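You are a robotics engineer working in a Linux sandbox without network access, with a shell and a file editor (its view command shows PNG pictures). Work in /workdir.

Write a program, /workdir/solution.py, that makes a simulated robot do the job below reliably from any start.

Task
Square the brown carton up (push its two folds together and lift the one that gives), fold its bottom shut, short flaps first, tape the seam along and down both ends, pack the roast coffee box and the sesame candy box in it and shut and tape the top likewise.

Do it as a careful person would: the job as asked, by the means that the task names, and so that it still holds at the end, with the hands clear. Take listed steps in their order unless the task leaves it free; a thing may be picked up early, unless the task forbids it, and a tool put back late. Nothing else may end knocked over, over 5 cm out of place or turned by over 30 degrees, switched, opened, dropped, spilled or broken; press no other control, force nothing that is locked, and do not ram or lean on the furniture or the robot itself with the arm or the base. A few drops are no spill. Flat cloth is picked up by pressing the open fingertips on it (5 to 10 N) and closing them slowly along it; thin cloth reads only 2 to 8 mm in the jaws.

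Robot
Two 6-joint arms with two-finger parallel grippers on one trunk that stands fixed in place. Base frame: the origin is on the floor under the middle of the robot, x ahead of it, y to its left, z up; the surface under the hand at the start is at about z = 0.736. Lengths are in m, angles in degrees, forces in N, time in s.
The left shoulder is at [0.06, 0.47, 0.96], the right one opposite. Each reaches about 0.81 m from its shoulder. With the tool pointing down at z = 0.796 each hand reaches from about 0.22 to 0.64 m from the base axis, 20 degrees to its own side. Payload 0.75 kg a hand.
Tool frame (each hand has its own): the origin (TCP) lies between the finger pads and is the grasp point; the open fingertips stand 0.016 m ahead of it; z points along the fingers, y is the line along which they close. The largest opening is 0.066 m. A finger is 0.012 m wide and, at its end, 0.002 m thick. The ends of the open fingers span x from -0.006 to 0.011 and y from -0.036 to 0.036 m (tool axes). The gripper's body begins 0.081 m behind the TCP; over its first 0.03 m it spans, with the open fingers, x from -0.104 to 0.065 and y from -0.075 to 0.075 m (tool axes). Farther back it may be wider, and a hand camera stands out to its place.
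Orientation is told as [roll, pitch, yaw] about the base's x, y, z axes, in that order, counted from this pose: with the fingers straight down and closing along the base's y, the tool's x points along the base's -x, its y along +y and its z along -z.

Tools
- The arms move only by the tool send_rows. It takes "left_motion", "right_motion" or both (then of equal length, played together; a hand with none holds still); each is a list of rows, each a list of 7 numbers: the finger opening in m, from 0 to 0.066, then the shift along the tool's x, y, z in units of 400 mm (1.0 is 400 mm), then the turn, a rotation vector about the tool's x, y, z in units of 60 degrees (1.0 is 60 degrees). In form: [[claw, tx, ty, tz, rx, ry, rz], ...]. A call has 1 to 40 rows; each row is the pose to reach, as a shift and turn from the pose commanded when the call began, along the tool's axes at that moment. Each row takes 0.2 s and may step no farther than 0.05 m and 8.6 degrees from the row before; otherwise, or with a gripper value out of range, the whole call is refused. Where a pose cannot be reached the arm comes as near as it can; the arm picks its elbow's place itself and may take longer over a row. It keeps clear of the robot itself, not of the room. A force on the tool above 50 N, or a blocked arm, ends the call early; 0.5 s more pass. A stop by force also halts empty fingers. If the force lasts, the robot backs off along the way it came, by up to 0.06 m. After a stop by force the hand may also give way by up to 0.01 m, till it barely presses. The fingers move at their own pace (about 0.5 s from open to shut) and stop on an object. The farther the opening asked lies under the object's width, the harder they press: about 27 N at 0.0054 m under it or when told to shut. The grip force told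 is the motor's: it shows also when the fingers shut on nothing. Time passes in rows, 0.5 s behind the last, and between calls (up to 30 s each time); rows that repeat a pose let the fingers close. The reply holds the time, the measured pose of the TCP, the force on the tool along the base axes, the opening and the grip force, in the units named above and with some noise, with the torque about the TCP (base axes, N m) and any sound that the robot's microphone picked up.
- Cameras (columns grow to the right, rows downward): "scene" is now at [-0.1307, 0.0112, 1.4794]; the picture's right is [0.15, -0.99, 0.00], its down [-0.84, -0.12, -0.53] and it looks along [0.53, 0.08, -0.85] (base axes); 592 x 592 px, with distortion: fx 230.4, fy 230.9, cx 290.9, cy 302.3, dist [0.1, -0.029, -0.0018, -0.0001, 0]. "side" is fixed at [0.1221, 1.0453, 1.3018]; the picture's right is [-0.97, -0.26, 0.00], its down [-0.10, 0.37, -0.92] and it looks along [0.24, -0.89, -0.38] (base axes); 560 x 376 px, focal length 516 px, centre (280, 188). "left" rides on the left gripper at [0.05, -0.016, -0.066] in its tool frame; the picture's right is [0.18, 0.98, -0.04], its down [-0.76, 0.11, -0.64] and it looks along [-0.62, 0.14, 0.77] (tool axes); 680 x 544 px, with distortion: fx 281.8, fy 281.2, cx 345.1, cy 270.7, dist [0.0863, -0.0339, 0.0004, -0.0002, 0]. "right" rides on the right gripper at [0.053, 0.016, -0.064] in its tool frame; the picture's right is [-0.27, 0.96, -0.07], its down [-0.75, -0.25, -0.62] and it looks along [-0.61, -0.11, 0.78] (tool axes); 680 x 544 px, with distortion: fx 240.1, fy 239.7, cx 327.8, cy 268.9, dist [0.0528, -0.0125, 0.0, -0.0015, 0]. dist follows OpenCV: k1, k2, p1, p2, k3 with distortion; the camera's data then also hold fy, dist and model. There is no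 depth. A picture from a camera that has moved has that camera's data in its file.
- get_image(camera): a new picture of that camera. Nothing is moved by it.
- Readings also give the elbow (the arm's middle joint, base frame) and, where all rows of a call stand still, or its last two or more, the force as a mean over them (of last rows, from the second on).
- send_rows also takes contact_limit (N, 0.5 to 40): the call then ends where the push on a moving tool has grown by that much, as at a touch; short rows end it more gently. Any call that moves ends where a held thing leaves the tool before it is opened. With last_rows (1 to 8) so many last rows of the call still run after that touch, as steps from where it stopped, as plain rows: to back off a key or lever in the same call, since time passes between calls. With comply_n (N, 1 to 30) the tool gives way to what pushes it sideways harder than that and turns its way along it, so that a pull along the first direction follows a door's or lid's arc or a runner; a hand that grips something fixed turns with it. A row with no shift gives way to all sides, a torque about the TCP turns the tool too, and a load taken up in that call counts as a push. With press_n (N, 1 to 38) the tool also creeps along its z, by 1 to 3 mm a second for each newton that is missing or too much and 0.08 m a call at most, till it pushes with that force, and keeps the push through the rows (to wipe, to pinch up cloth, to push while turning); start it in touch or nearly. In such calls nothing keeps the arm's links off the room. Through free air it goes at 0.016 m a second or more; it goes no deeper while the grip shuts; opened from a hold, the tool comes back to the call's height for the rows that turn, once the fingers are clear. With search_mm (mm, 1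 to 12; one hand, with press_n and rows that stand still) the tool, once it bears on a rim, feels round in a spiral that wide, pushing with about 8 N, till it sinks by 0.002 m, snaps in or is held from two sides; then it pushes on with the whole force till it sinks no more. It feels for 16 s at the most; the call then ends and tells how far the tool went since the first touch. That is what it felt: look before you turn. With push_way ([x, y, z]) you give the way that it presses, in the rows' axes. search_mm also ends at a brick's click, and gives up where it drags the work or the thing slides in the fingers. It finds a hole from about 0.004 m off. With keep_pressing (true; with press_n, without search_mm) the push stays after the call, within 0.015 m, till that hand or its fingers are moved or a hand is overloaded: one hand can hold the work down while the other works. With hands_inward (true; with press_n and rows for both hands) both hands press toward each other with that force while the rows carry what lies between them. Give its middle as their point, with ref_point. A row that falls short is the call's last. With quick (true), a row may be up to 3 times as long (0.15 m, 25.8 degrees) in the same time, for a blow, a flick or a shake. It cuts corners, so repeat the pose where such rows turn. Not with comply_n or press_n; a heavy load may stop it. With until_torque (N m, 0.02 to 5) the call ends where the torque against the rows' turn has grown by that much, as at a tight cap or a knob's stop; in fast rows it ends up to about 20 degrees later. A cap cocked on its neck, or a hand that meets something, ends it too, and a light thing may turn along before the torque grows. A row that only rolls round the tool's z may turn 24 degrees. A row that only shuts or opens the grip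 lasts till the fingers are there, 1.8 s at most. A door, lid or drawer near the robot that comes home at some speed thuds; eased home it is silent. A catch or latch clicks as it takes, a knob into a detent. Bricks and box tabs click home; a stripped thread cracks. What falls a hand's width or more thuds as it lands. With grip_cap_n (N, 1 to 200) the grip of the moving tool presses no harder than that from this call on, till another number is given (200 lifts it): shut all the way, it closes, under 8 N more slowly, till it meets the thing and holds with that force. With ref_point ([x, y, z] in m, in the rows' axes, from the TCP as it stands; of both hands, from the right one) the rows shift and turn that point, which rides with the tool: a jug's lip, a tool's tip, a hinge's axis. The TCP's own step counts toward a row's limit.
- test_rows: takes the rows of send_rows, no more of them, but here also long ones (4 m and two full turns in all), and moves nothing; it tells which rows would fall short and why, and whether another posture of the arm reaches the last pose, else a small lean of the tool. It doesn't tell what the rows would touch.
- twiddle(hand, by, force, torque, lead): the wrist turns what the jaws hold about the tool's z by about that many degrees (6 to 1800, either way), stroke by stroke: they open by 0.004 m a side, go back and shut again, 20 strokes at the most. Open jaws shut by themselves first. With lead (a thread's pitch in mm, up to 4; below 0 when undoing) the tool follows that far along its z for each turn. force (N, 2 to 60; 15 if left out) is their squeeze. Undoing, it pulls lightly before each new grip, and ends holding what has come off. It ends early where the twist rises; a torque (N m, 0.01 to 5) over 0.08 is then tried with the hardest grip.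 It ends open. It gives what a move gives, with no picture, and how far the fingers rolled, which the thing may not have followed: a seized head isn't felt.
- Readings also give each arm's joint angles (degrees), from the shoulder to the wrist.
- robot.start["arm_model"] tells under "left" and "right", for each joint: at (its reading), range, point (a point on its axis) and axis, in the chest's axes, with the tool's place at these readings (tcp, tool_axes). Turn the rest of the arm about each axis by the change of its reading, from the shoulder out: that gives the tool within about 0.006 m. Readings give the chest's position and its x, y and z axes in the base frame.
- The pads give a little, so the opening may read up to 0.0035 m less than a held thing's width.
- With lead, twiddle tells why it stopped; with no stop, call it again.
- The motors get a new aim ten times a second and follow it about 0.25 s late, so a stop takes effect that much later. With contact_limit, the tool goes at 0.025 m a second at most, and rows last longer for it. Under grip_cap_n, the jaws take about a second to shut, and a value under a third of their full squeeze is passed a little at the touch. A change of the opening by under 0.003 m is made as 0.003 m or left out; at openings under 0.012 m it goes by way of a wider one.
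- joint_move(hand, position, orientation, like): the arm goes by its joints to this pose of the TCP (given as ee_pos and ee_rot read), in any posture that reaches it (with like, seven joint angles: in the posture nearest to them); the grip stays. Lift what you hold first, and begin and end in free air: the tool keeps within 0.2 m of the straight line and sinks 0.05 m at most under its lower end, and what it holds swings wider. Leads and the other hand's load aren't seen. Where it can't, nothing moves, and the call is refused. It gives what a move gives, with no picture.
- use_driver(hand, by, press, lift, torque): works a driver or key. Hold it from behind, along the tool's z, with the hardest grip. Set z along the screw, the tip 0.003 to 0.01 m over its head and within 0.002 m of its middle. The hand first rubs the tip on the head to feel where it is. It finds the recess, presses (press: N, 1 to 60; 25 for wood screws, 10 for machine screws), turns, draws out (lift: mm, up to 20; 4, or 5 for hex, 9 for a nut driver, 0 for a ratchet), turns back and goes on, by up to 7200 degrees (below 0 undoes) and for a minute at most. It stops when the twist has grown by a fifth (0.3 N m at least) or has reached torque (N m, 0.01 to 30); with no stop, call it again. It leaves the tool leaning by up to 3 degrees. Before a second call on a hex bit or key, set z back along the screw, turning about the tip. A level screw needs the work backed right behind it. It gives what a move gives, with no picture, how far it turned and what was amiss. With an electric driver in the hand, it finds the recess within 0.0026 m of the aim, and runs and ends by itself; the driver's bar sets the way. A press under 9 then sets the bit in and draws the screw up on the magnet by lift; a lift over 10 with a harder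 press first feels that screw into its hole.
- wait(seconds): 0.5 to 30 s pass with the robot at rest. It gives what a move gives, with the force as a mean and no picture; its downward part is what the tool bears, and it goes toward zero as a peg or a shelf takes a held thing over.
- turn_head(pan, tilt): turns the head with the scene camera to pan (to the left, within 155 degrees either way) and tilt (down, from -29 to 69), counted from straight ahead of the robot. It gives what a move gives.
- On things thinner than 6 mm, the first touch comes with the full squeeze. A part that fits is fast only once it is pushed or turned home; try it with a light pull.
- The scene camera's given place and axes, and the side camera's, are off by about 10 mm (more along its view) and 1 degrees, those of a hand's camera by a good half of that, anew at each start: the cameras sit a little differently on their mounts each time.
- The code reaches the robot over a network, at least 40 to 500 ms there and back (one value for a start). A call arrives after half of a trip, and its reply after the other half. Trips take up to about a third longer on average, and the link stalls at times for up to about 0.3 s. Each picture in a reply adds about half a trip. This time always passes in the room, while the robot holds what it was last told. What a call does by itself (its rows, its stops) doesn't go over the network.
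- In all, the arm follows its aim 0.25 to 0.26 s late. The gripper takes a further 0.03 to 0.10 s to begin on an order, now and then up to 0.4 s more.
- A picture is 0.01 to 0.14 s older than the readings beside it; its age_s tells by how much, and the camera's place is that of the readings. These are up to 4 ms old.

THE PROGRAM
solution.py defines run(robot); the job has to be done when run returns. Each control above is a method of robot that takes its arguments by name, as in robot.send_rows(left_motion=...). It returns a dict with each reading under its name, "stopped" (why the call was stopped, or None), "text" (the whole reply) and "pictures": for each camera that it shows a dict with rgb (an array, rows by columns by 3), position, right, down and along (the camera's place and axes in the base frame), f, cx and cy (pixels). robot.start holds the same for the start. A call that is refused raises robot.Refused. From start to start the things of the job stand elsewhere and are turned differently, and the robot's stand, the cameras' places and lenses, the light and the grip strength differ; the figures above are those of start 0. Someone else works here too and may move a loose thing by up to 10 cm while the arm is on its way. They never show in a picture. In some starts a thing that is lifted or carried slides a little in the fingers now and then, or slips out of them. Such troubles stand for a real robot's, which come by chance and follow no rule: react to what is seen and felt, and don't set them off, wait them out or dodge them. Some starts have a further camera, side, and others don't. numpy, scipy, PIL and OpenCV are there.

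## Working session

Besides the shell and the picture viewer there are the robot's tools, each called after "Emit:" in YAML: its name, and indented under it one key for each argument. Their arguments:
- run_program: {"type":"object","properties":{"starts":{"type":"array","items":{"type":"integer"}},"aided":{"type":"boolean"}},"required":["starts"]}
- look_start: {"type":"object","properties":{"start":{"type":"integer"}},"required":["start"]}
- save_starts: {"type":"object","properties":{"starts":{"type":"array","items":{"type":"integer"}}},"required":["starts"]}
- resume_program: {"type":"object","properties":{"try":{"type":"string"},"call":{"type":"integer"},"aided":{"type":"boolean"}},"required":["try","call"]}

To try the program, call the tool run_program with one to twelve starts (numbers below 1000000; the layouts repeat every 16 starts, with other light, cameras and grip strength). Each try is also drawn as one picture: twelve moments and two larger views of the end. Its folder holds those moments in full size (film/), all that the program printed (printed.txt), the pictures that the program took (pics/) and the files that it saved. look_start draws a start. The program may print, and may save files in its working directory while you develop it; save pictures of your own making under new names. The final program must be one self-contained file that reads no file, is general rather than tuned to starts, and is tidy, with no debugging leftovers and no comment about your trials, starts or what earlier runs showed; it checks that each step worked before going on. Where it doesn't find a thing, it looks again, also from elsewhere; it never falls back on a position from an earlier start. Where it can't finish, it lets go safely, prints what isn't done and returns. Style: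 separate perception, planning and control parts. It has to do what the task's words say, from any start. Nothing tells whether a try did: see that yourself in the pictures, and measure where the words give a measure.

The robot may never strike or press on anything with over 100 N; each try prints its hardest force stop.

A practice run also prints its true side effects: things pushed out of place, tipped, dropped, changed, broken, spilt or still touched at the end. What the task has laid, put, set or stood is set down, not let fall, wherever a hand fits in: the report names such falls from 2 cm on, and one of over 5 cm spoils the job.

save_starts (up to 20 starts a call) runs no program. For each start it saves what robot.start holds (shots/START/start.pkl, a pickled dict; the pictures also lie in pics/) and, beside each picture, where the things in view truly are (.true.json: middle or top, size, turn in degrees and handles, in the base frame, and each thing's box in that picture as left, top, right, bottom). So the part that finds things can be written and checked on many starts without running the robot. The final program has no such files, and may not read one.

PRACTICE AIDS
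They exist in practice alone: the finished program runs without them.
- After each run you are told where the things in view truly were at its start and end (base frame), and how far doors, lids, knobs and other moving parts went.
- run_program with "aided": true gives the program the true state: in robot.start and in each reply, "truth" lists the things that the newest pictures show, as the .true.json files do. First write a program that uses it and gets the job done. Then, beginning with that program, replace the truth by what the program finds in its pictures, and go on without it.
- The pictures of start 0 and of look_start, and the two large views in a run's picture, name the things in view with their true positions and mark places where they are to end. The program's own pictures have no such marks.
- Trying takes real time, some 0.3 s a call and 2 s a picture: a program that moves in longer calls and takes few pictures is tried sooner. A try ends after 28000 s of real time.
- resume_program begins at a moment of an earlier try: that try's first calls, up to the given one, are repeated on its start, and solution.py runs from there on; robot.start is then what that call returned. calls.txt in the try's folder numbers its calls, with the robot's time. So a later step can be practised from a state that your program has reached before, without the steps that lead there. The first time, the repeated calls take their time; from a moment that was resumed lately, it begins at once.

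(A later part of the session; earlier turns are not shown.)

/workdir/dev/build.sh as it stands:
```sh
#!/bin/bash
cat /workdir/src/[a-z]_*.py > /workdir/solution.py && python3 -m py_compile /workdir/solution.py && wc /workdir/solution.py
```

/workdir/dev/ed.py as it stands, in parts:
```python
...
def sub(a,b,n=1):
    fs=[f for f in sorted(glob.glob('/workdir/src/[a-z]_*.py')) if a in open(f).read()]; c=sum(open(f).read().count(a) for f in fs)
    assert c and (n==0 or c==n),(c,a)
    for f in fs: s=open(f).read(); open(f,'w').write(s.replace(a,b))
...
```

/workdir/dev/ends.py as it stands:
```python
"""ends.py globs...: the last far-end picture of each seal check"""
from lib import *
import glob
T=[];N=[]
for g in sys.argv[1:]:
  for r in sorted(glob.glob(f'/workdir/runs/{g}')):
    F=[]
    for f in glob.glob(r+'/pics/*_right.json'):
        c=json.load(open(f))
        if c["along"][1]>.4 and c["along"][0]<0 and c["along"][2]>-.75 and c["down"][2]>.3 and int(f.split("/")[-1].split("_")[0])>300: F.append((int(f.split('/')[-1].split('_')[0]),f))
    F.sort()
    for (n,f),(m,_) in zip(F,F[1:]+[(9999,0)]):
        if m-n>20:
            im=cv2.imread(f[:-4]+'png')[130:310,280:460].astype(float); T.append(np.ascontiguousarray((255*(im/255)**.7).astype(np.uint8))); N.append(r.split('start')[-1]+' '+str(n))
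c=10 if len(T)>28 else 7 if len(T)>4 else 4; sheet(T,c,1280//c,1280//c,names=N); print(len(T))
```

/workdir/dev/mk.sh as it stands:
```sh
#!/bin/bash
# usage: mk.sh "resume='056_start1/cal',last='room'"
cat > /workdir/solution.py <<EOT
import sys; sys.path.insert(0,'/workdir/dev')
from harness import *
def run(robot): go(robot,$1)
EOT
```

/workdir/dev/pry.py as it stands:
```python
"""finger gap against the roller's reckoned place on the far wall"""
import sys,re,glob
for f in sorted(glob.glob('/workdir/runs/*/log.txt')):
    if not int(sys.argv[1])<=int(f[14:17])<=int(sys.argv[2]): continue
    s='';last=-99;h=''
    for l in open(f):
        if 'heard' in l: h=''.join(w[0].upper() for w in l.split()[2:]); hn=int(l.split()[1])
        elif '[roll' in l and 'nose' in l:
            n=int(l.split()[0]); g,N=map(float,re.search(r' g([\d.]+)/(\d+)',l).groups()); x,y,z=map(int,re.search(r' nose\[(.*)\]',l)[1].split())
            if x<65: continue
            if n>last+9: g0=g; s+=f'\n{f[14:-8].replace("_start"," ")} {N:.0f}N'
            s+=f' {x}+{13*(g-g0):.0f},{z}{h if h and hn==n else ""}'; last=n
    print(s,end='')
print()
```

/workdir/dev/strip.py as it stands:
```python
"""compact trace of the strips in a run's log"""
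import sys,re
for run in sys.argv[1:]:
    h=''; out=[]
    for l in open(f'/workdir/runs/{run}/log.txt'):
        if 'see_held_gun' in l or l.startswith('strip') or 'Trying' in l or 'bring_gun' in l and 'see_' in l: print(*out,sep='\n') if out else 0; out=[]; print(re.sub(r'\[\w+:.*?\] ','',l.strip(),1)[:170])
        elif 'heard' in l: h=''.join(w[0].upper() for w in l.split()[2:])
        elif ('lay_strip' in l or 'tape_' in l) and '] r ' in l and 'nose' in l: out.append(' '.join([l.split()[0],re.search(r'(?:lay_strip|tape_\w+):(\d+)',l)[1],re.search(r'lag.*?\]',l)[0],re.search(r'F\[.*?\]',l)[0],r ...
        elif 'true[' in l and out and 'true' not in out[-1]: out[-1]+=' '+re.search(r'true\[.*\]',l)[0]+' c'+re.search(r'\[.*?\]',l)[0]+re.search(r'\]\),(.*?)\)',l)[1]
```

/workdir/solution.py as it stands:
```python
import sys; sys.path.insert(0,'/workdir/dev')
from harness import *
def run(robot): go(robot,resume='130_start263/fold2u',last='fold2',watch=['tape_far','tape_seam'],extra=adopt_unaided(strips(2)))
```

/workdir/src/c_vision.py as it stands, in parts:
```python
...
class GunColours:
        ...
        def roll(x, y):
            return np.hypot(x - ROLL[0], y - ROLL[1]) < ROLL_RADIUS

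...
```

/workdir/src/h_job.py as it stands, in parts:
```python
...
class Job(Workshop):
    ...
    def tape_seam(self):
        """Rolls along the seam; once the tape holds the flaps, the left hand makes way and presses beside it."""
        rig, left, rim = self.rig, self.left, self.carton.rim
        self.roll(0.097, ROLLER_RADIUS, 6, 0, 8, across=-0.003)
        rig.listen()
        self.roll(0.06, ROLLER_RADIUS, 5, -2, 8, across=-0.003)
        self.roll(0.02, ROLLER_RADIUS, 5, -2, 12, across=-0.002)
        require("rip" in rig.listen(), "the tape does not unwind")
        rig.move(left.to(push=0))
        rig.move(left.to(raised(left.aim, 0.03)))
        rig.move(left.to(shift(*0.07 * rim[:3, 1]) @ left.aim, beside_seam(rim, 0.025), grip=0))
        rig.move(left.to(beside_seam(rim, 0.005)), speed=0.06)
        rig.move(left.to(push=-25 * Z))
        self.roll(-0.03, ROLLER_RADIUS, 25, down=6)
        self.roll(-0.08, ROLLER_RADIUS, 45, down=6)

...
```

Emit:
resume_program:
  try: "129_start263"
  call: 758
  aided: true

```text
start 263: the program ran to its end; ended at 1555 s after 232 calls; force stops 0; side effects: none; picture: runs/135_start263/film.png
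truly, at the start (base frame, m): brown carton middle [0.405, -0.184, 0.744], turned -79.0 degrees; roast coffee box middle [0.41, 0.041, 0.774], turned -62.0 degrees; brown carton inside top [0.361, -0.193, 0.821], turned -79.0 degrees; sesame candy box middle [0.589, -0.058, 0.764], turned -98.0 degrees; brown carton left wall middle [0.398, -0.15, 0.751], turned to 2.0 degrees (shut 90.0, open 0.0); brown carton back wall middle [0.433, -0.332, 0.753], turned to 178.0 degrees (shut 90.0, open 0.0); brown carton left bottom flap middle [0.315, -0.166, 0.751], turned to 0.0 degrees (shut 90.0, open 0.0); brown carton left top flap middle [0.482, -0.134, 0.751], turned to 0.0 degrees (shut 90.0, open 0.0); brown carton back top flap middle [0.52, -0.315, 0.753], turned to 0.0 degrees (shut 90.0, open 0.0); brown carton back bottom flap middle [0.346, -0.348, 0.753], turned to 0.0 degrees (shut 90.0, open 0.0); brown carton front bottom flap middle [0.318, -0.201, 0.744], turned to 0.0 degrees (shut 90.0, open 0.0); brown carton front top flap middle [0.492, -0.168, 0.744], turned to 0.0 degrees (shut 90.0, open 0.0); red tape gun middle [0.482, -0.599, 0.771], turned -38.0 degrees; carton leaflet middle [0.807, -0.316, 0.875], turned -95.0 degrees
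truly, at the end (base frame, m): brown carton middle [0.365, -0.152, 0.795], turned 153.0 degrees; red tape gun middle [0.521, -0.634, 0.771], turned -49.0 degrees
truly, parts that move: brown carton left wall turns from 90 (shut) to 0 (open) degrees: 2 at the start, 2 to 88.4 on the way, 88.3 at the end; brown carton back wall turns from 90 (shut) to 0 (open) degrees: 178 at the start, 91.6 to 178 on the way, 91.7 at the end; brown carton left bottom flap turns from 90 (shut) to 0 (open) degrees: 0 at the start, 0 to 89.7 on the way, 89.7 at the end; brown carton left top flap turns from 90 (shut) to 0 (open) degrees: 0 at the start, 0 to 90 on the way, 90 at the end; brown carton back top flap turns from 90 (shut) to 0 (open) degrees: 0 at the start, 0 to 90.3 on the way, 90.3 at the end; brown carton back bottom flap turns from 90 (shut) to 0 (open) degrees: 0 at the start, 0 to 90 on the way, 90 at the end; brown carton front bottom flap turns from 90 (shut) to 0 (open) degrees: 0 at the start, 0 to 0 on the way, 0 at the end; brown carton front top flap turns from 90 (shut) to 0 (open) degrees: 0 at the start, 0 to 90.3 on the way, 90.3 at the end
resumed dq [np.float64(84.3), np.float64(0.4)]
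reached  799 1323.4
strip ok 919
strip ok 1031
```

```bash
cd /workdir/dev; python3 strip.py 135_start263 2>/dev/null | cut -c1-95 | grep "true\|strip"; python3 pry.py 135 135; sed -i 's/sheet(T,10,128,128,names=N)/c=10 if len(T)>28 else 7 if len(T)>4 else 4; sheet(T,c,1280\/\/c,1280\/\/c,names=N)/; s/c\[.along.\]\[1\]>.6 and c\[.along.\]\[0\]<0 and c\[.position.\]\[0\]>.45 and c\[.position.\]\[1\]<-.2 and c\[.down.\]\[2\]>.3/c["along"][1]>.4 and c["along"][0]<0 and c["along"][2]>-.75 and c["down"][2]>.3 and int(f.split("\/")[-1].split("_")[0])>300/' ends.py; python3 ends.py '135*'
```

```text
832 741 lag[-1 -1  0] F[-7 -3 -5] [144 -77 -20]  true[145 -82 -26] c[ 358, -143,  794] 152.0, 9
834 741 lag[0 0 2] F[-8 -4 -5] [141  -1 -45]  true[144  -5 -51] c[ 358, -143,  794] 152.0, 90
836 743 lag[1 1 1] F[ 9  4 -5] [126  -2 -44]  true[127  -4 -50] c[ 357, -143,  794] 152.0, 90
838 745 lag[ 8 -8  1] F[ 8  0 -6] [113   0 -43] RSR true[126  -2 -52] c[ 357, -143,  794] 152.0
840 752 lag[ 7 -8  3] F[10  1 -6] [109   0 -15]  true[124   3 -23] c[ 357, -143,  794] 152.0, 9
842 755 lag[ 5 -6  2] F[13  2 -5] [107  -3  -6] SR true[125   0 -13] c[ 357, -143,  794] 152.0,
844 755 lag[ 6 -5  5] F[ 5 -2 -8] [104  -6  -5]  true[126  -3 -14] c[ 357, -143,  794] 152.0, 9
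846 755 lag[ 5 -7  2] F[ 4 -3 -8] [103  -3   0]  true[126  -1  -8] c[ 357, -143,  794] 152.0, 9
848 755 lag[ 4 -6  0] F[  5  -1 -10] [104  -3   5]  true[125   0  -4] c[ 357, -143,  794] 152.0
850 755 lag[ 6 -8 -6] F[ 2 -2 -5] [99  0 14] R true[118   5   7] c[ 357, -143,  794] 152.0, 90
852 755 lag[ 6 -9 -5] F[ 4 -2 -7] [97  0 16]  true[118   4   8] c[ 357, -143,  794] 152.0, 90
854 755 lag[  9 -13  -8] F[ 2 -2 -4] [89  3 22]  true[82  9 14] c[ 357, -143,  794] 152.0, 90
856 755 lag[ 17 -22  -5] F[ 3  1 -5] [72  7 22]  true[74  9 15] c[ 357, -143,  794] 152.0, 90
858 759 lag[ 14 -18  -4] F[ 5  3 -4] [75  5 25]  true[75  8 17] c[ 357, -143,  794] 152.0, 90
860 760 lag[ 10 -15  -9] F[5 3 6] [73  6 22] R true[76  5 14] c[ 357, -143,  794] 152.0, 90
862 766 lag[ 3 -5 -8] F[-5 -2  5] [90  4 20]  true[87 -1 14] c[ 357, -143,  794] 152.0, 90
864 768 lag[ 2 -4 -8] F[4 2 6] [57  2 20] R true[53 -4 14] c[ 357, -143,  794] 152.0, 90
866 769 lag[ 0 -3 -8] F[5 2 8] [18  3 20] R true[14 -5 14] c[ 357, -143,  794] 152.0, 90
878 776 lag[-3  2 -5] F[ 2 -2  6] [-24   2  18] RR true[-19  -5  13] c[ 357, -143,  794] 152.0,
880 777 lag[-1  0  0] F[ 0 -7  1] [-80   1  12] R true[-69  -6  13] c[ 357, -143,  794] 152.0, 
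strip ok 919
945 741 lag[-1 -1  1] F[-6 -2 -5] [146 -80 -21]  true[148 -84 -28] c[ 358, -145,  794] 152.0, 9
947 741 lag[ 0 -1  2] F[-9 -4 -4] [139   1 -45]  true[142  -3 -51] c[ 358, -145,  794] 152.0, 9
949 743 lag[1 2 2] F[ 8  5 -4] [125  -3 -44]  true[126  -6 -50] c[ 358, -145,  794] 152.0, 90
951 745 lag[ 8 -9  1] F[10  1 -5] [113   1 -43] RSR true[124  -2 -51] c[ 358, -145,  794] 152.0
953 752 lag[ 7 -8  2] F[12  1 -5] [110   1 -14] SR true[124  -1 -22] c[ 358, -145,  794] 152.0,
955 755 lag[ 6 -6  3] F[12  1 -5] [106  -4  -6] R true[123   0 -15] c[ 358, -145,  794] 152.0, 
957 755 lag[ 7 -5  5] F[ 5 -3 -8] [103  -8  -6]  true[125  -2 -15] c[ 358, -145,  794] 152.0, 9
959 755 lag[ 6 -6  1] F[ 6  0 -6] [103  -4   1]  true[124   5  -8] c[ 358, -145,  794] 152.0, 9
961 755 lag[ 4 -6  0] F[ 4 -3 -8] [102  -4   5]  true[126   4  -4] c[ 358, -145,  794] 152.0, 9
963 755 lag[ 5 -8 -6] F[ 4 -1 -5] [99  1 14] R true[120  10   7] c[ 358, -145,  794] 152.0, 90
965 755 lag[ 6 -9 -6] F[ 5 -2 -6] [95  2 17]  true[118   9   9] c[ 358, -145,  794] 152.0, 90
967 755 lag[ 10 -12  -9] F[ 1 -1 -4] [87  3 23]  true[91 13 14] c[ 358, -145,  794] 152.0, 90
969 759 lag[ 14 -18  -2] F[ 2  0 -6] [74  4 23]  true[76 13 15] c[ 358, -145,  794] 152.0, 90
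971 760 lag[ 10 -15 -11] F[5 2 8] [75  7 23]  true[75 13 14] c[ 358, -145,  794] 152.0, 90
973 766 lag[ 2 -5 -9] F[-5 -2  5] [90  6 22] R true[87  8 14] c[ 358, -145,  794] 152.0, 90
975 768 lag[ 2 -4 -9] F[5 3 7] [56  3 21] R true[54  3 14] c[ 358, -145,  794] 152.0, 90
977 769 lag[ 2 -3 -9] F[ 5  2 10] [18  3 21] R true[18 -3 14] c[ 358, -145,  794] 152.0, 90
989 776 lag[-3  2 -6] F[ 1 -1  6] [-25   2  18] RR true[-19  -6  13] c[ 358, -144,  794] 152.0,
991 777 lag[-1  1 -1] F[ 0 -6  2] [-79   1  13] R true[-71  -5  14] c[ 358, -144,  794] 152.0, 
strip ok 1031

135 263 20N 126+0,-44 113+9,-43RSR 109+12,-15 107+14,-6SR 104+20,-5 103+20,0 104+20,5 99+20,14R 97+20,16 89+20,22 72+0,22 75+0,25 73+0,22R 90+9,20
135 263 20N 125+0,-44 113+12,-43RSR 110+12,-14SR 106+17,-6R 103+20,-6 103+20,1 102+20,5 99+20,14R 95+20,17 87+20,23 74+0,23 75+4,23 90+9,22R
2
```

View /tmp/m.png

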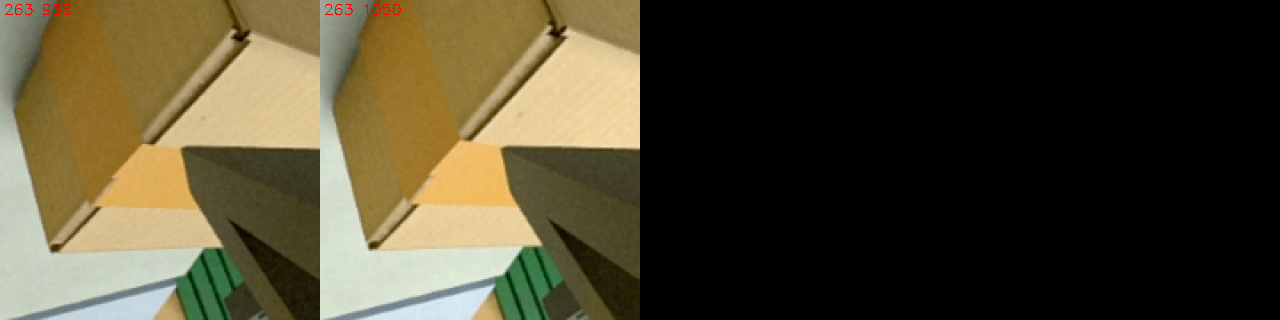

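```bash
cd /workdir/dev; python3 - <<'EOF'
from ed import *
sub('''        self.roll(0.097, ROLLER_RADIUS, 6, 0, 8, across=-0.003)
''','')
EOF
cd ..; dev/mk.sh "resume='130_start268/room',last='lay'"; grep -n "slide_flat" runs/130_start268/log.txt | cut -c1-190 | head -24
```

```text
74:  116 209s [swing:132<travel:139<slide_flat:322] l [504 -51 830] lag[ 3  2 -1] F[-4  7  1] g0.0/24N
75:  117 212s [swing:132<travel:139<slide_flat:322] r [ 507 -340  826] lag[1 2 0] F[1 1 2] g0.0/23N
76:119 see_flat [slide_flat:323<lay_out:346] [ 0.585 -0.196  0.738] 178.2 err [0 0 0] 0.4 sup [0.97, 0.9] 0.2s
77:  120 216s [slide_flat:326<lay_out:346] l [505 -41 782] lag[2 0 2] F[ 0 -1  2] g0.0/25N | r [ 505 -346  780] lag[3 1 1] F[0 0 3] g0.0/23N
78:  121 217s [slide_flat:326<lay_out:346] l [508 -43 771] lag[-1  2 -2] F[-4  7  3] g0.0/24N | r [ 505 -346  765] lag[3 0 1] F[-5  0  2] g0.0/23N
79:  122 218s [slide_flat:326<lay_out:346] l [509 -43 765] lag[-2  1 -2] F[-2  3  2] g0.0/24N | r [ 508 -345  758] lag[0 1 1] F[-4  0  2] g0.0/24N
80:  123 219s [slide_flat:326<lay_out:346] l [506 -45 761] lag[ 1 -2  1] F[-3  6  3] g0.0/24N | r [ 512 -340  760] lag[-4 -1 -1] F[-4 -1  2] g0.0/23N
81:  124 220s [slide_flat:326<lay_out:346] l [507 -50 759] lag[0 0 1] F[-5  7  4] g0.0/24N | r [ 514 -336  759] lag[-5 -1 -2] F[ 1 -1  1] g0.0/23N
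82:  125 221s [slide_flat:326<lay_out:346] l [508 -55 759] lag[-1  0  0] F[-6  8  2] g0.0/25N | r [ 512 -332  758] lag[-4 -1 -2] F[ 1 -2  2] g0.0/23N
83:  126 222s [slide_flat:327<lay_out:346] l [509 -57 759] lag[-2 -1  0] F[-4  7  2] g0.0/24N | r [ 511 -331  756] lag[-3  2  0] F[-5 -2  4] g0.0/23N
84:  127 223s [slide_flat:331<lay_out:346] l [504 -59 759] lag[3 3 1] F[ 6  0 -5] g0.0/24N | r [ 511 -331  757] lag[-3  0  0] F[-2 -8  0] g0.0/24N
85:  128 224s [slide_flat:333<lay_out:346] l [501 -58 767] lag[6 2 3] F[ 6 -2 -7] g0.0/24N | r [ 510 -330  768] lag[-2  0 -1] F[ 6 -7 -4] g0.0/23N
86:  129 227s [slide_flat:333<lay_out:346] l [455 -19 771] lag[ 5  1 -1] F[ 4 -2 -5] g0.0/24N | r [ 493 -287  766] lag[ 2 -2  1] F[-4 -8  1] g0.0/23N
87:  130 229s [slide_flat:333<lay_out:346] l [409  17 771] lag[5 1 0] F[ 2 -1 -4] g0.0/24N | r [ 478 -245  765] lag[ 3 -2  2] F[-3 -8  1] g0.0/23N
88:  131 230s [slide_flat:333<lay_out:346] l [396  13 769] lag[3 1 1] F[-5 13  3] g0.0/24N | r [ 494 -239  766] lag[ 2 -4  1] F[-3 -8  0] g0.0/24N
89:  132 231s [slide_flat:336<lay_out:346] l [395  12 763] lag[4 1 1] F[-6 13  3] g0.0/24N | r [ 495 -239  760] lag[ 1 -3  1] F[-2 -7  2] g0.0/23N
90:  133 232s [slide_flat:337<lay_out:346] l [394  28 767] lag[ 0 -1 -2] F[ 2 -6 -3] g0.0/24N | r [ 502 -258  761] lag[-1  1  0] F[-6 -2  2] g0.0/24N
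91:  134 234s [slide_flat:338<lay_out:346] l [393  28 816] lag[ 1  0 -1] F[ 3 -5 -4] g0.0/24N | r [ 503 -258  811] lag[-3  2  0] F[ 1  0 -2] g0.0/24N
93:  137 243s [swing:132<travel:139<slide_flat:322] l [405  26 829] lag[-2 -1  0] F[-5  4  1] g0.0/25N
94:  138 244s [swing:132<travel:139<slide_flat:322] r [ 498 -250  826] lag[-1 -1  0] F[ 7  2 -3] g0.0/23N
95:140 see_flat [slide_flat:323<lay_out:346] [ 0.518 -0.09   0.738] -161.1 err [ 1 -1  0] 0.1 sup [0.94, 0.87] 0.2s
96:  141 248s [slide_flat:326<lay_out:346] l [400  31 782] lag[0 0 2] F[ 0 -1  2] g0.0/24N | r [ 498 -257  780] lag[1 0 1] F[1 0 2] g0.0/23N
97:  142 249s [slide_flat:326<lay_out:346] l [399  33 767] lag[ 2 -2  1] F[-4  4  3] g0.0/24N | r [ 496 -258  765] lag[3 1 1] F[-5 -2  1] g0.0/23N
98:  143 250s [slide_flat:326<lay_out:346] l [404  27 764] lag[-4  3 -3] F[-4  3  2] g0.0/25N | r [ 500 -257  759] lag[-2  1  0] F[-4  0  1] g0.0/23N
```

Emit:
resume_program:
  try: "130_start268"
  call: 113
  aided: true

```text
start 268: the program ran to its end; ended at 306 s after 66 calls; force stops 0; side effects: none; picture: runs/136_start268/film.png
truly, at the start (base frame, m): roast coffee box middle [0.406, 0.014, 0.776], turned 104.0 degrees; brown carton inside top [0.577, -0.158, 0.824], turned 177.0 degrees; sesame candy box middle [0.517, 0.035, 0.766], turned 172.0 degrees; brown carton right top flap middle [0.386, -0.279, 0.75], turned to -0.0 degrees (shut 90.0, open 0.0); brown carton right wall middle [0.39, -0.194, 0.75], turned to 2.0 degrees (shut 90.0, open 0.0); brown carton back top flap middle [0.421, -0.284, 0.756], turned to 0.0 degrees (shut 90.0, open 0.0); brown carton back wall middle [0.425, -0.196, 0.756], turned to 178.0 degrees (shut 90.0, open 0.0); brown carton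 right bottom flap middle [0.394, -0.109, 0.75], turned to -0.0 degrees (shut 90.0, open 0.0); brown carton back bottom flap middle [0.429, -0.107, 0.756], turned to 0.0 degrees (shut 90.0, open 0.0); brown carton front top flap middle [0.571, -0.291, 0.747], turned to 0.0 degrees (shut 90.0, open 0.0); brown carton left top flap middle [0.606, -0.289, 0.754], turned to 0.0 degrees (shut 90.0, open 0.0); brown carton left wall middle [0.61, -0.204, 0.754], turned to 2.0 degrees (shut 90.0, open 0.0); brown carton front bottom flap middle [0.579, -0.114, 0.747], turned to 0.0 degrees (shut 90.0, open 0.0)
truly, at the end (base frame, m): roast coffee box middle [0.602, 0.353, 0.776], turned 168.0 degrees; brown carton inside top [0.345, 0.045, 0.824], turned -101.0 degrees; sesame candy box middle [0.349, 0.343, 0.766], turned 157.0 degrees; brown carton left top flap middle [0.479, 0.054, 0.754], turned to 0.0 degrees (shut 90.0, open 0.0); brown carton right top flap middle [0.436, -0.162, 0.75], turned to 0.3 degrees (shut 90.0, open 0.0); brown carton left wall middle [0.396, 0.07, 0.754], turned to 2.0 degrees (shut 90.0, open 0.0); brown carton right wall middle [0.353, -0.146, 0.75], turned to 2.0 degrees (shut 90.0, open 0.0); brown carton back top flap middle [0.447, -0.129, 0.756], turned to 0.1 degrees (shut 90.0, open 0.0); brown carton back wall middle [0.36, -0.111, 0.756], turned to 178.0 degrees (shut 90.0, open 0.0); brown carton left bottom flap middle [0.312, 0.087, 0.754], turned to 0.1 degrees (shut 90.0, open 0.0); brown carton right bottom flap middle [0.269, -0.129, 0.75], turned to 0.1 degrees (shut 90.0, open 0.0); brown carton back bottom flap middle [0.273, -0.094, 0.756], turned to 0.2 degrees (shut 90.0, open 0.0); brown carton front bottom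 flap middle [0.302, 0.053, 0.747], turned to 0.3 degrees (shut 90.0, open 0.0); red tape gun middle [0.458, -0.61, 0.774], turned -33.0 degrees; paper paste jar middle [0.847, 0.359, 0.781], turned -80.0 degrees
truly, parts that move: brown carton right top flap turns from 90 (shut) to 0 (open) degrees: -0 at the start, -0 to 0.4 on the way, 0.3 at the end; brown carton right wall turns from 90 (shut) to 0 (open) degrees: 2 at the start, 2 to 2 on the way, 2 at the end; brown carton back top flap turns from 90 (shut) to 0 (open) degrees: 0 at the start, 0 to 0.1 on the way, 0.1 at the end; brown carton back wall turns from 90 (shut) to 0 (open) degrees: 178 at the start, 178 to 178 on the way, 178 at the end; brown carton right bottom flap turns from 90 (shut) to 0 (open) degrees: -0 at the start, -0 to 0.1 on the way, 0.1 at the end; brown carton back bottom flap turns from 90 (shut) to 0 (open) degrees: 0 at the start, 0 to 0.2 on the way, 0.2 at the end; brown carton front top flap turns from 90 (shut) to 0 (open) degrees: 0 at the start, 0 to 0.4 on the way, 0.4 at the end; brown carton left top flap turns from 90 (shut) to 0 (open) degrees: 0 at the start, 0 to 0 on the way, 0 at the end
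resumed dq [np.float64(0.0), np.float64(0.0)]
reached lay 179 305.9
```

```bash
cd /workdir; for r in 130_start268 136_start268; do echo $r; grep "slide_flat" runs/$r/log.txt | grep -E -B2 -A3 "F\[[^]]* [1-9][0-9]\]" | sed 's/<lay_out:[0-9]*//; s/ g0[^|]*//g' | cut -c1-150; done; sed -n 300,352p src/h_job.py; grep -n "def take_box" -A42 src/h_job.py
```

```text
130_start268
  151 260s [slide_flat:333] l [304  77 769] lag[ 1 -3  1] F[1 0 0]| r [ 474 -132  768] lag[ 4 -6  0] F[-3 -9  1]
  152 262s [slide_flat:333] l [287  62 769] lag[ 0 -4  1] F[ 0 -1  0]| r [ 492 -115  768] lag[ 3 -6 -1] F[-4 -9  1]
  153 263s [slide_flat:336] l [286  62 764] lag[ 0 -4 -1] F[-6 10 11]| r [ 491 -114  762] lag[ 4 -7  0] F[-4 -8  2]
  154 264s [slide_flat:337] l [276  68 765] lag[-1 -1 -1] F[ 2 -4 -2]| r [ 509 -131  763] lag[-3  0 -2] F[-8 -4  2]
  155 265s [slide_flat:338] l [274  67 814] lag[1 0 0] F[-1  1 -3]| r [ 512 -129  818] lag[-6 -2 -6] F[ 3  1 -3]
  158 271s [swing:132<travel:139<slide_flat:322] l [555 102 827] lag[-3 -2  2] F[-10   4   1]
--
  164 283s [slide_flat:326] l [560 104 764] lag[-4  0 -3] F[-2  2  2]| r [ 287 -211  762] lag[-3 -2 -1] F[-1 -2  3]
  165 284s [slide_flat:326] l [555 105 758] lag[-2 -4  2] F[ 9 -4  0]| r [ 286 -210  760] lag[1 0 0] F[-2 -3  4]
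  166 285s [slide_flat:326] l [547  97 757] lag[3 1 1] F[ 9 -4 -3]| r [ 286 -210  760] lag[ 3  3 -1] F[-10 -16  19]
  167 286s [slide_flat:326] l [547  93 761] lag[ 1  2 -4] F[ 7 -4 -4]| r [ 288 -209  760] lag[ 5  5 -2] F[-18 -24  31]
STOP 168 slide_flat:327 stopped in row 1 (right hand): the force on the tool passed its limit at 51 N (the readings are from after the stop); the comm
  169 288s [slide_flat:327] l [547  93 762] lag[0 0 0] F[ 1  0 -1]| r [ 287 -209  760] lag[0 0 0] F[-1 -3  7]
  180 318s [swing:132<travel:139<slide_flat:322] l [552  93 830] lag[ 1  6 -1] F[-8  4  1]
--
  189 334s [slide_flat:326] l [552 104 758] lag[ 2 -3  3] F[ 4 -2  0]| r [ 288 -209  761] lag[-1  0  0] F[-2 -3  2]
  190 335s [slide_flat:326] l [549  98 758] lag[3 1 2] F[ 6 -3 -4]| r [ 289 -206  760] lag[ 1  0 -1] F[-2 -2  1]
  191 336s [slide_flat:326] l [549  95 758] lag[0 0 0] F[ 4 -2 -3]| r [ 289 -205  759] lag[ 3  2 -1] F[-10 -11  15]
  192 337s [slide_flat:327] l [547  90 761] lag[-1  2 -3] F[10 -5 -3]| r [ 290 -205  760] lag[ 5  5 -1] F[-16 -21  27]
  193 338s [slide_flat:331] l [547  89 761] lag[ 0  5 -2] F[4 7 2]| r [ 294 -202  761] lag[-1  0 -2] F[-9 -8  0]
  194 340s [slide_flat:333] l [544  91 769] lag[3 3 1] F[ 9  2 -4]| r [ 294 -202  770] lag[-1  0 -1] F[-1 -3 -4]
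  195 342s [slide_flat:333] l [520 112 771] lag[ 2  5 -1] F[11  3  0]| r [ 327 -220  767] lag[-1  1  3] F[-8 -8  2]
136_start268
  164 288s [slide_flat:327] l [558 106 764] lag[-4  0 -3] F[-4  3  2]| r [ 288 -212  761] lag[-2 -1  0] F[-2 -2  3]
  165 289s [slide_flat:327] l [553 107 757] lag[-1 -4  2] F[ 9 -2  1]| r [ 289 -210  761] lag[-1  0 -1] F[-2 -2  2]
  166 290s [slide_flat:327] l [550 104 757] lag[-1 -4  1] F[ 8 -4 -3]| r [ 289 -210  760] lag[ 2  3 -1] F[ -8 -12  16]
  167 291s [slide_flat:327] l [541  92 759] lag[ 5  5 -1] F[ 6 -3 -4]| r [ 289 -210  760] lag[4 6 0] F[-13 -18  23]
  168 292s [slide_flat:330] l [545  96 759] lag[-1 -2 -2] F[2 1 0]| r [ 297 -200  762] lag[-1 -1  0] F[-2 -4  3]
  169 293s [slide_flat:334] l [547  94 761] lag[-2  2 -3] F[6 6 0]| r [ 299 -199  763] lag[-4 -4 -1] F[-4 -6 -1]
  170 294s [slide_flat:336] l [546  94 768] lag[0 1 0] F[13  2 -4]| r [ 298 -200  772] lag[-3 -3  1] F[-1 -3 -4]

    # Squaring the carton up

    def span(self):
        return norm(apply(self.left.pose, TIP * Z) - apply(self.right.pose, TIP * Z))

    def slide_flat(self, goal, offset):
        """Takes the flat carton between the fingertips and brings it toward a goal, close over the bench."""
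        rig, start = self.rig, self.flat
        problem = {arm: arm.model for arm in rig.arms}, self.room, self.things("carton"), start, goal
        plan = sliding_plan(*problem) or pushing_plan(*problem)
        require(plan, "the hands do not get at the flat carton's edges")
        offsets = dict.fromkeys(plan, offset)

        def at(stage, out, height, force=0):
            return [arm.to(raised(at_edge(edges[stage], *stance, out), height + offsets[arm]),
                           push=-force * edges[stage][:3, 1]) for arm, (edges, stance) in plan.items()]

        def clamped():
            return self.span() > norm(apply(self.left.aim - self.right.aim, TIP * Z)) - 0.016

        for arm, (edges, stance) in plan.items():
            tools = [at_edge(edge, *stance, 0.008) for edge in edges]
            self.travel(arm, raised(tools[0], 0.07), *tools, grip=0)
        if not close_to(self.see_flat(), start, 0.005, 2):
            return
        for out, height in ((0.015, 0.025), (0.015, 0.01), (0.014, 0.003), (0.01, 0.002), (0.006, 0.001), (0.002, 0)):
            rig.steer(*at(0, out, height), most=3)
            for arm in plan:
                offsets[arm] += 0.002 * arm.grounded
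        rig.move(*at(0, -0.002, 0), speed=0.02)
        if len(plan) == 1:
            rig.move(*at(-1, 0, 0.001), speed=0.02, contact_limit=30)
            return rig.move(*at(-1, 0.012, 0.05))
        rig.move(*at(0, 0, 0, 7))
        for stage in range(4):
            rig.move(*at(stage, 0, 0.011, 7), speed=0.05)
            if not clamped():
                break
        rig.move(*at(stage, 0, 0.005, 7))
        rig.move(*at(stage, 0.015, 0.005), speed=0.04)
        rig.move(*at(stage, 0.015, 0.055))

    def lay_out(self):
        """Brings the flat carton to where both hands reach its folds."""
        goal = self.places.opening
        for offset in (0, 0, -0.001, 0, 0.001, -0.002, 0):
            if close_to(flat_middle(self.see_flat()), flat_middle(goal), 0.016, 5):
                return
            self.slide_flat(goal, offset)
        raise Failure("the flat carton does not follow the fingers")

    def see_folds(self, *arms):
243:    def take_box(self, arm, name, grips):
244-        for _ in range(3):
245-            grasps = self.grasps(arm, name, grips)
246-            require(grasps, f"the {arm.name} hand cannot take the {name}")
247-            _, expected, grip = grasps[0]
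248-            self.travel(arm, backed(expected.base @ grip, 0.1), expected.base @ grip, grip=OPEN)
249-            box = self.see_box(name, arm)
250-            box = replace(box, base=box.base @ turn_z(180 * (box.base[:3, 0] @ expected.base[:3, 0] < 0)))
251-            if close_to(box.base, expected.base, 0.015, 12):
252-                break
253-        else:
254-            raise Failure(f"the {name} does not stay in its place")
255-        grip = raised(grip, box.size[2] - expected.size[2])
256-        tool = box.base @ grip
257-        self.rig.steer(arm.to(backed(tool, 0.04)), most=2, speed=0.08)
258-        self.rig.reach_down(arm, tool)
259-        self.squeeze_box(arm)
260-        require(abs(arm.gap + 0.002 - box.size[1]) < 0.009, f"the fingers missed the {name}")
261-        self.held_box = self.boxes.pop(name), grip
262-        arm.cargo = Cargo(filling_spheres(box.shape(), tool), tool[2, :3], 5000 * box.size.prod())
263-        self.rig.hoist(arm, 0.04)
264-
265-    def release_box(self, arm):
266-        self.held_box, arm.cargo = None, arm.NOTHING
267-        self.rig.move(arm.to())
268-        self.rig.move(arm.to(grip=min(OPEN, arm.gap + 0.014)), hold=2)
269-        self.rig.move(arm.to(), grip_cap_n=FULL_SQUEEZE)
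270-
271-    def put_box(self, arm, places):
272-        box, grip = self.held_box
273-
274-        def clear(q):
275-            return min(elbow_room(arm.model, q), *self.room.clearances(arm_spheres(arm.model.links(q), OPEN))) > 0.005
276-
277-        def reachable(base):
278-            path = best_path(arm.model, [raised(base @ grip, 0.06), base @ grip], PARKED)
279-            return path and all(map(clear, path))
280-
281-        base = next(filter(reachable, places), None)
282-        require(base is not None, f"there is no room for the {box.name}")
283-        self.travel(arm, raised(base @ grip, 0.04), base @ grip)
284-        require(arm.holds, f"the {box.name} has left the fingers")
285-        self.rig.steer(arm.to(raised(base @ grip, 0.012), raised(base @ grip, -0.001)), most=3)
```

```bash
cd /workdir; dev/build.sh; awk 'length>120' solution.py | wc -l; python3 -c "import solution"; python3 -m pyflakes solution.py 2>&1 | head; rm -rf src_137; cp -r src src_137; wc -l solution.py
```

```text
  2863  15806 137327 /workdir/solution.py
0
python3.13: No module named pyflakes
2863 solution.py
```

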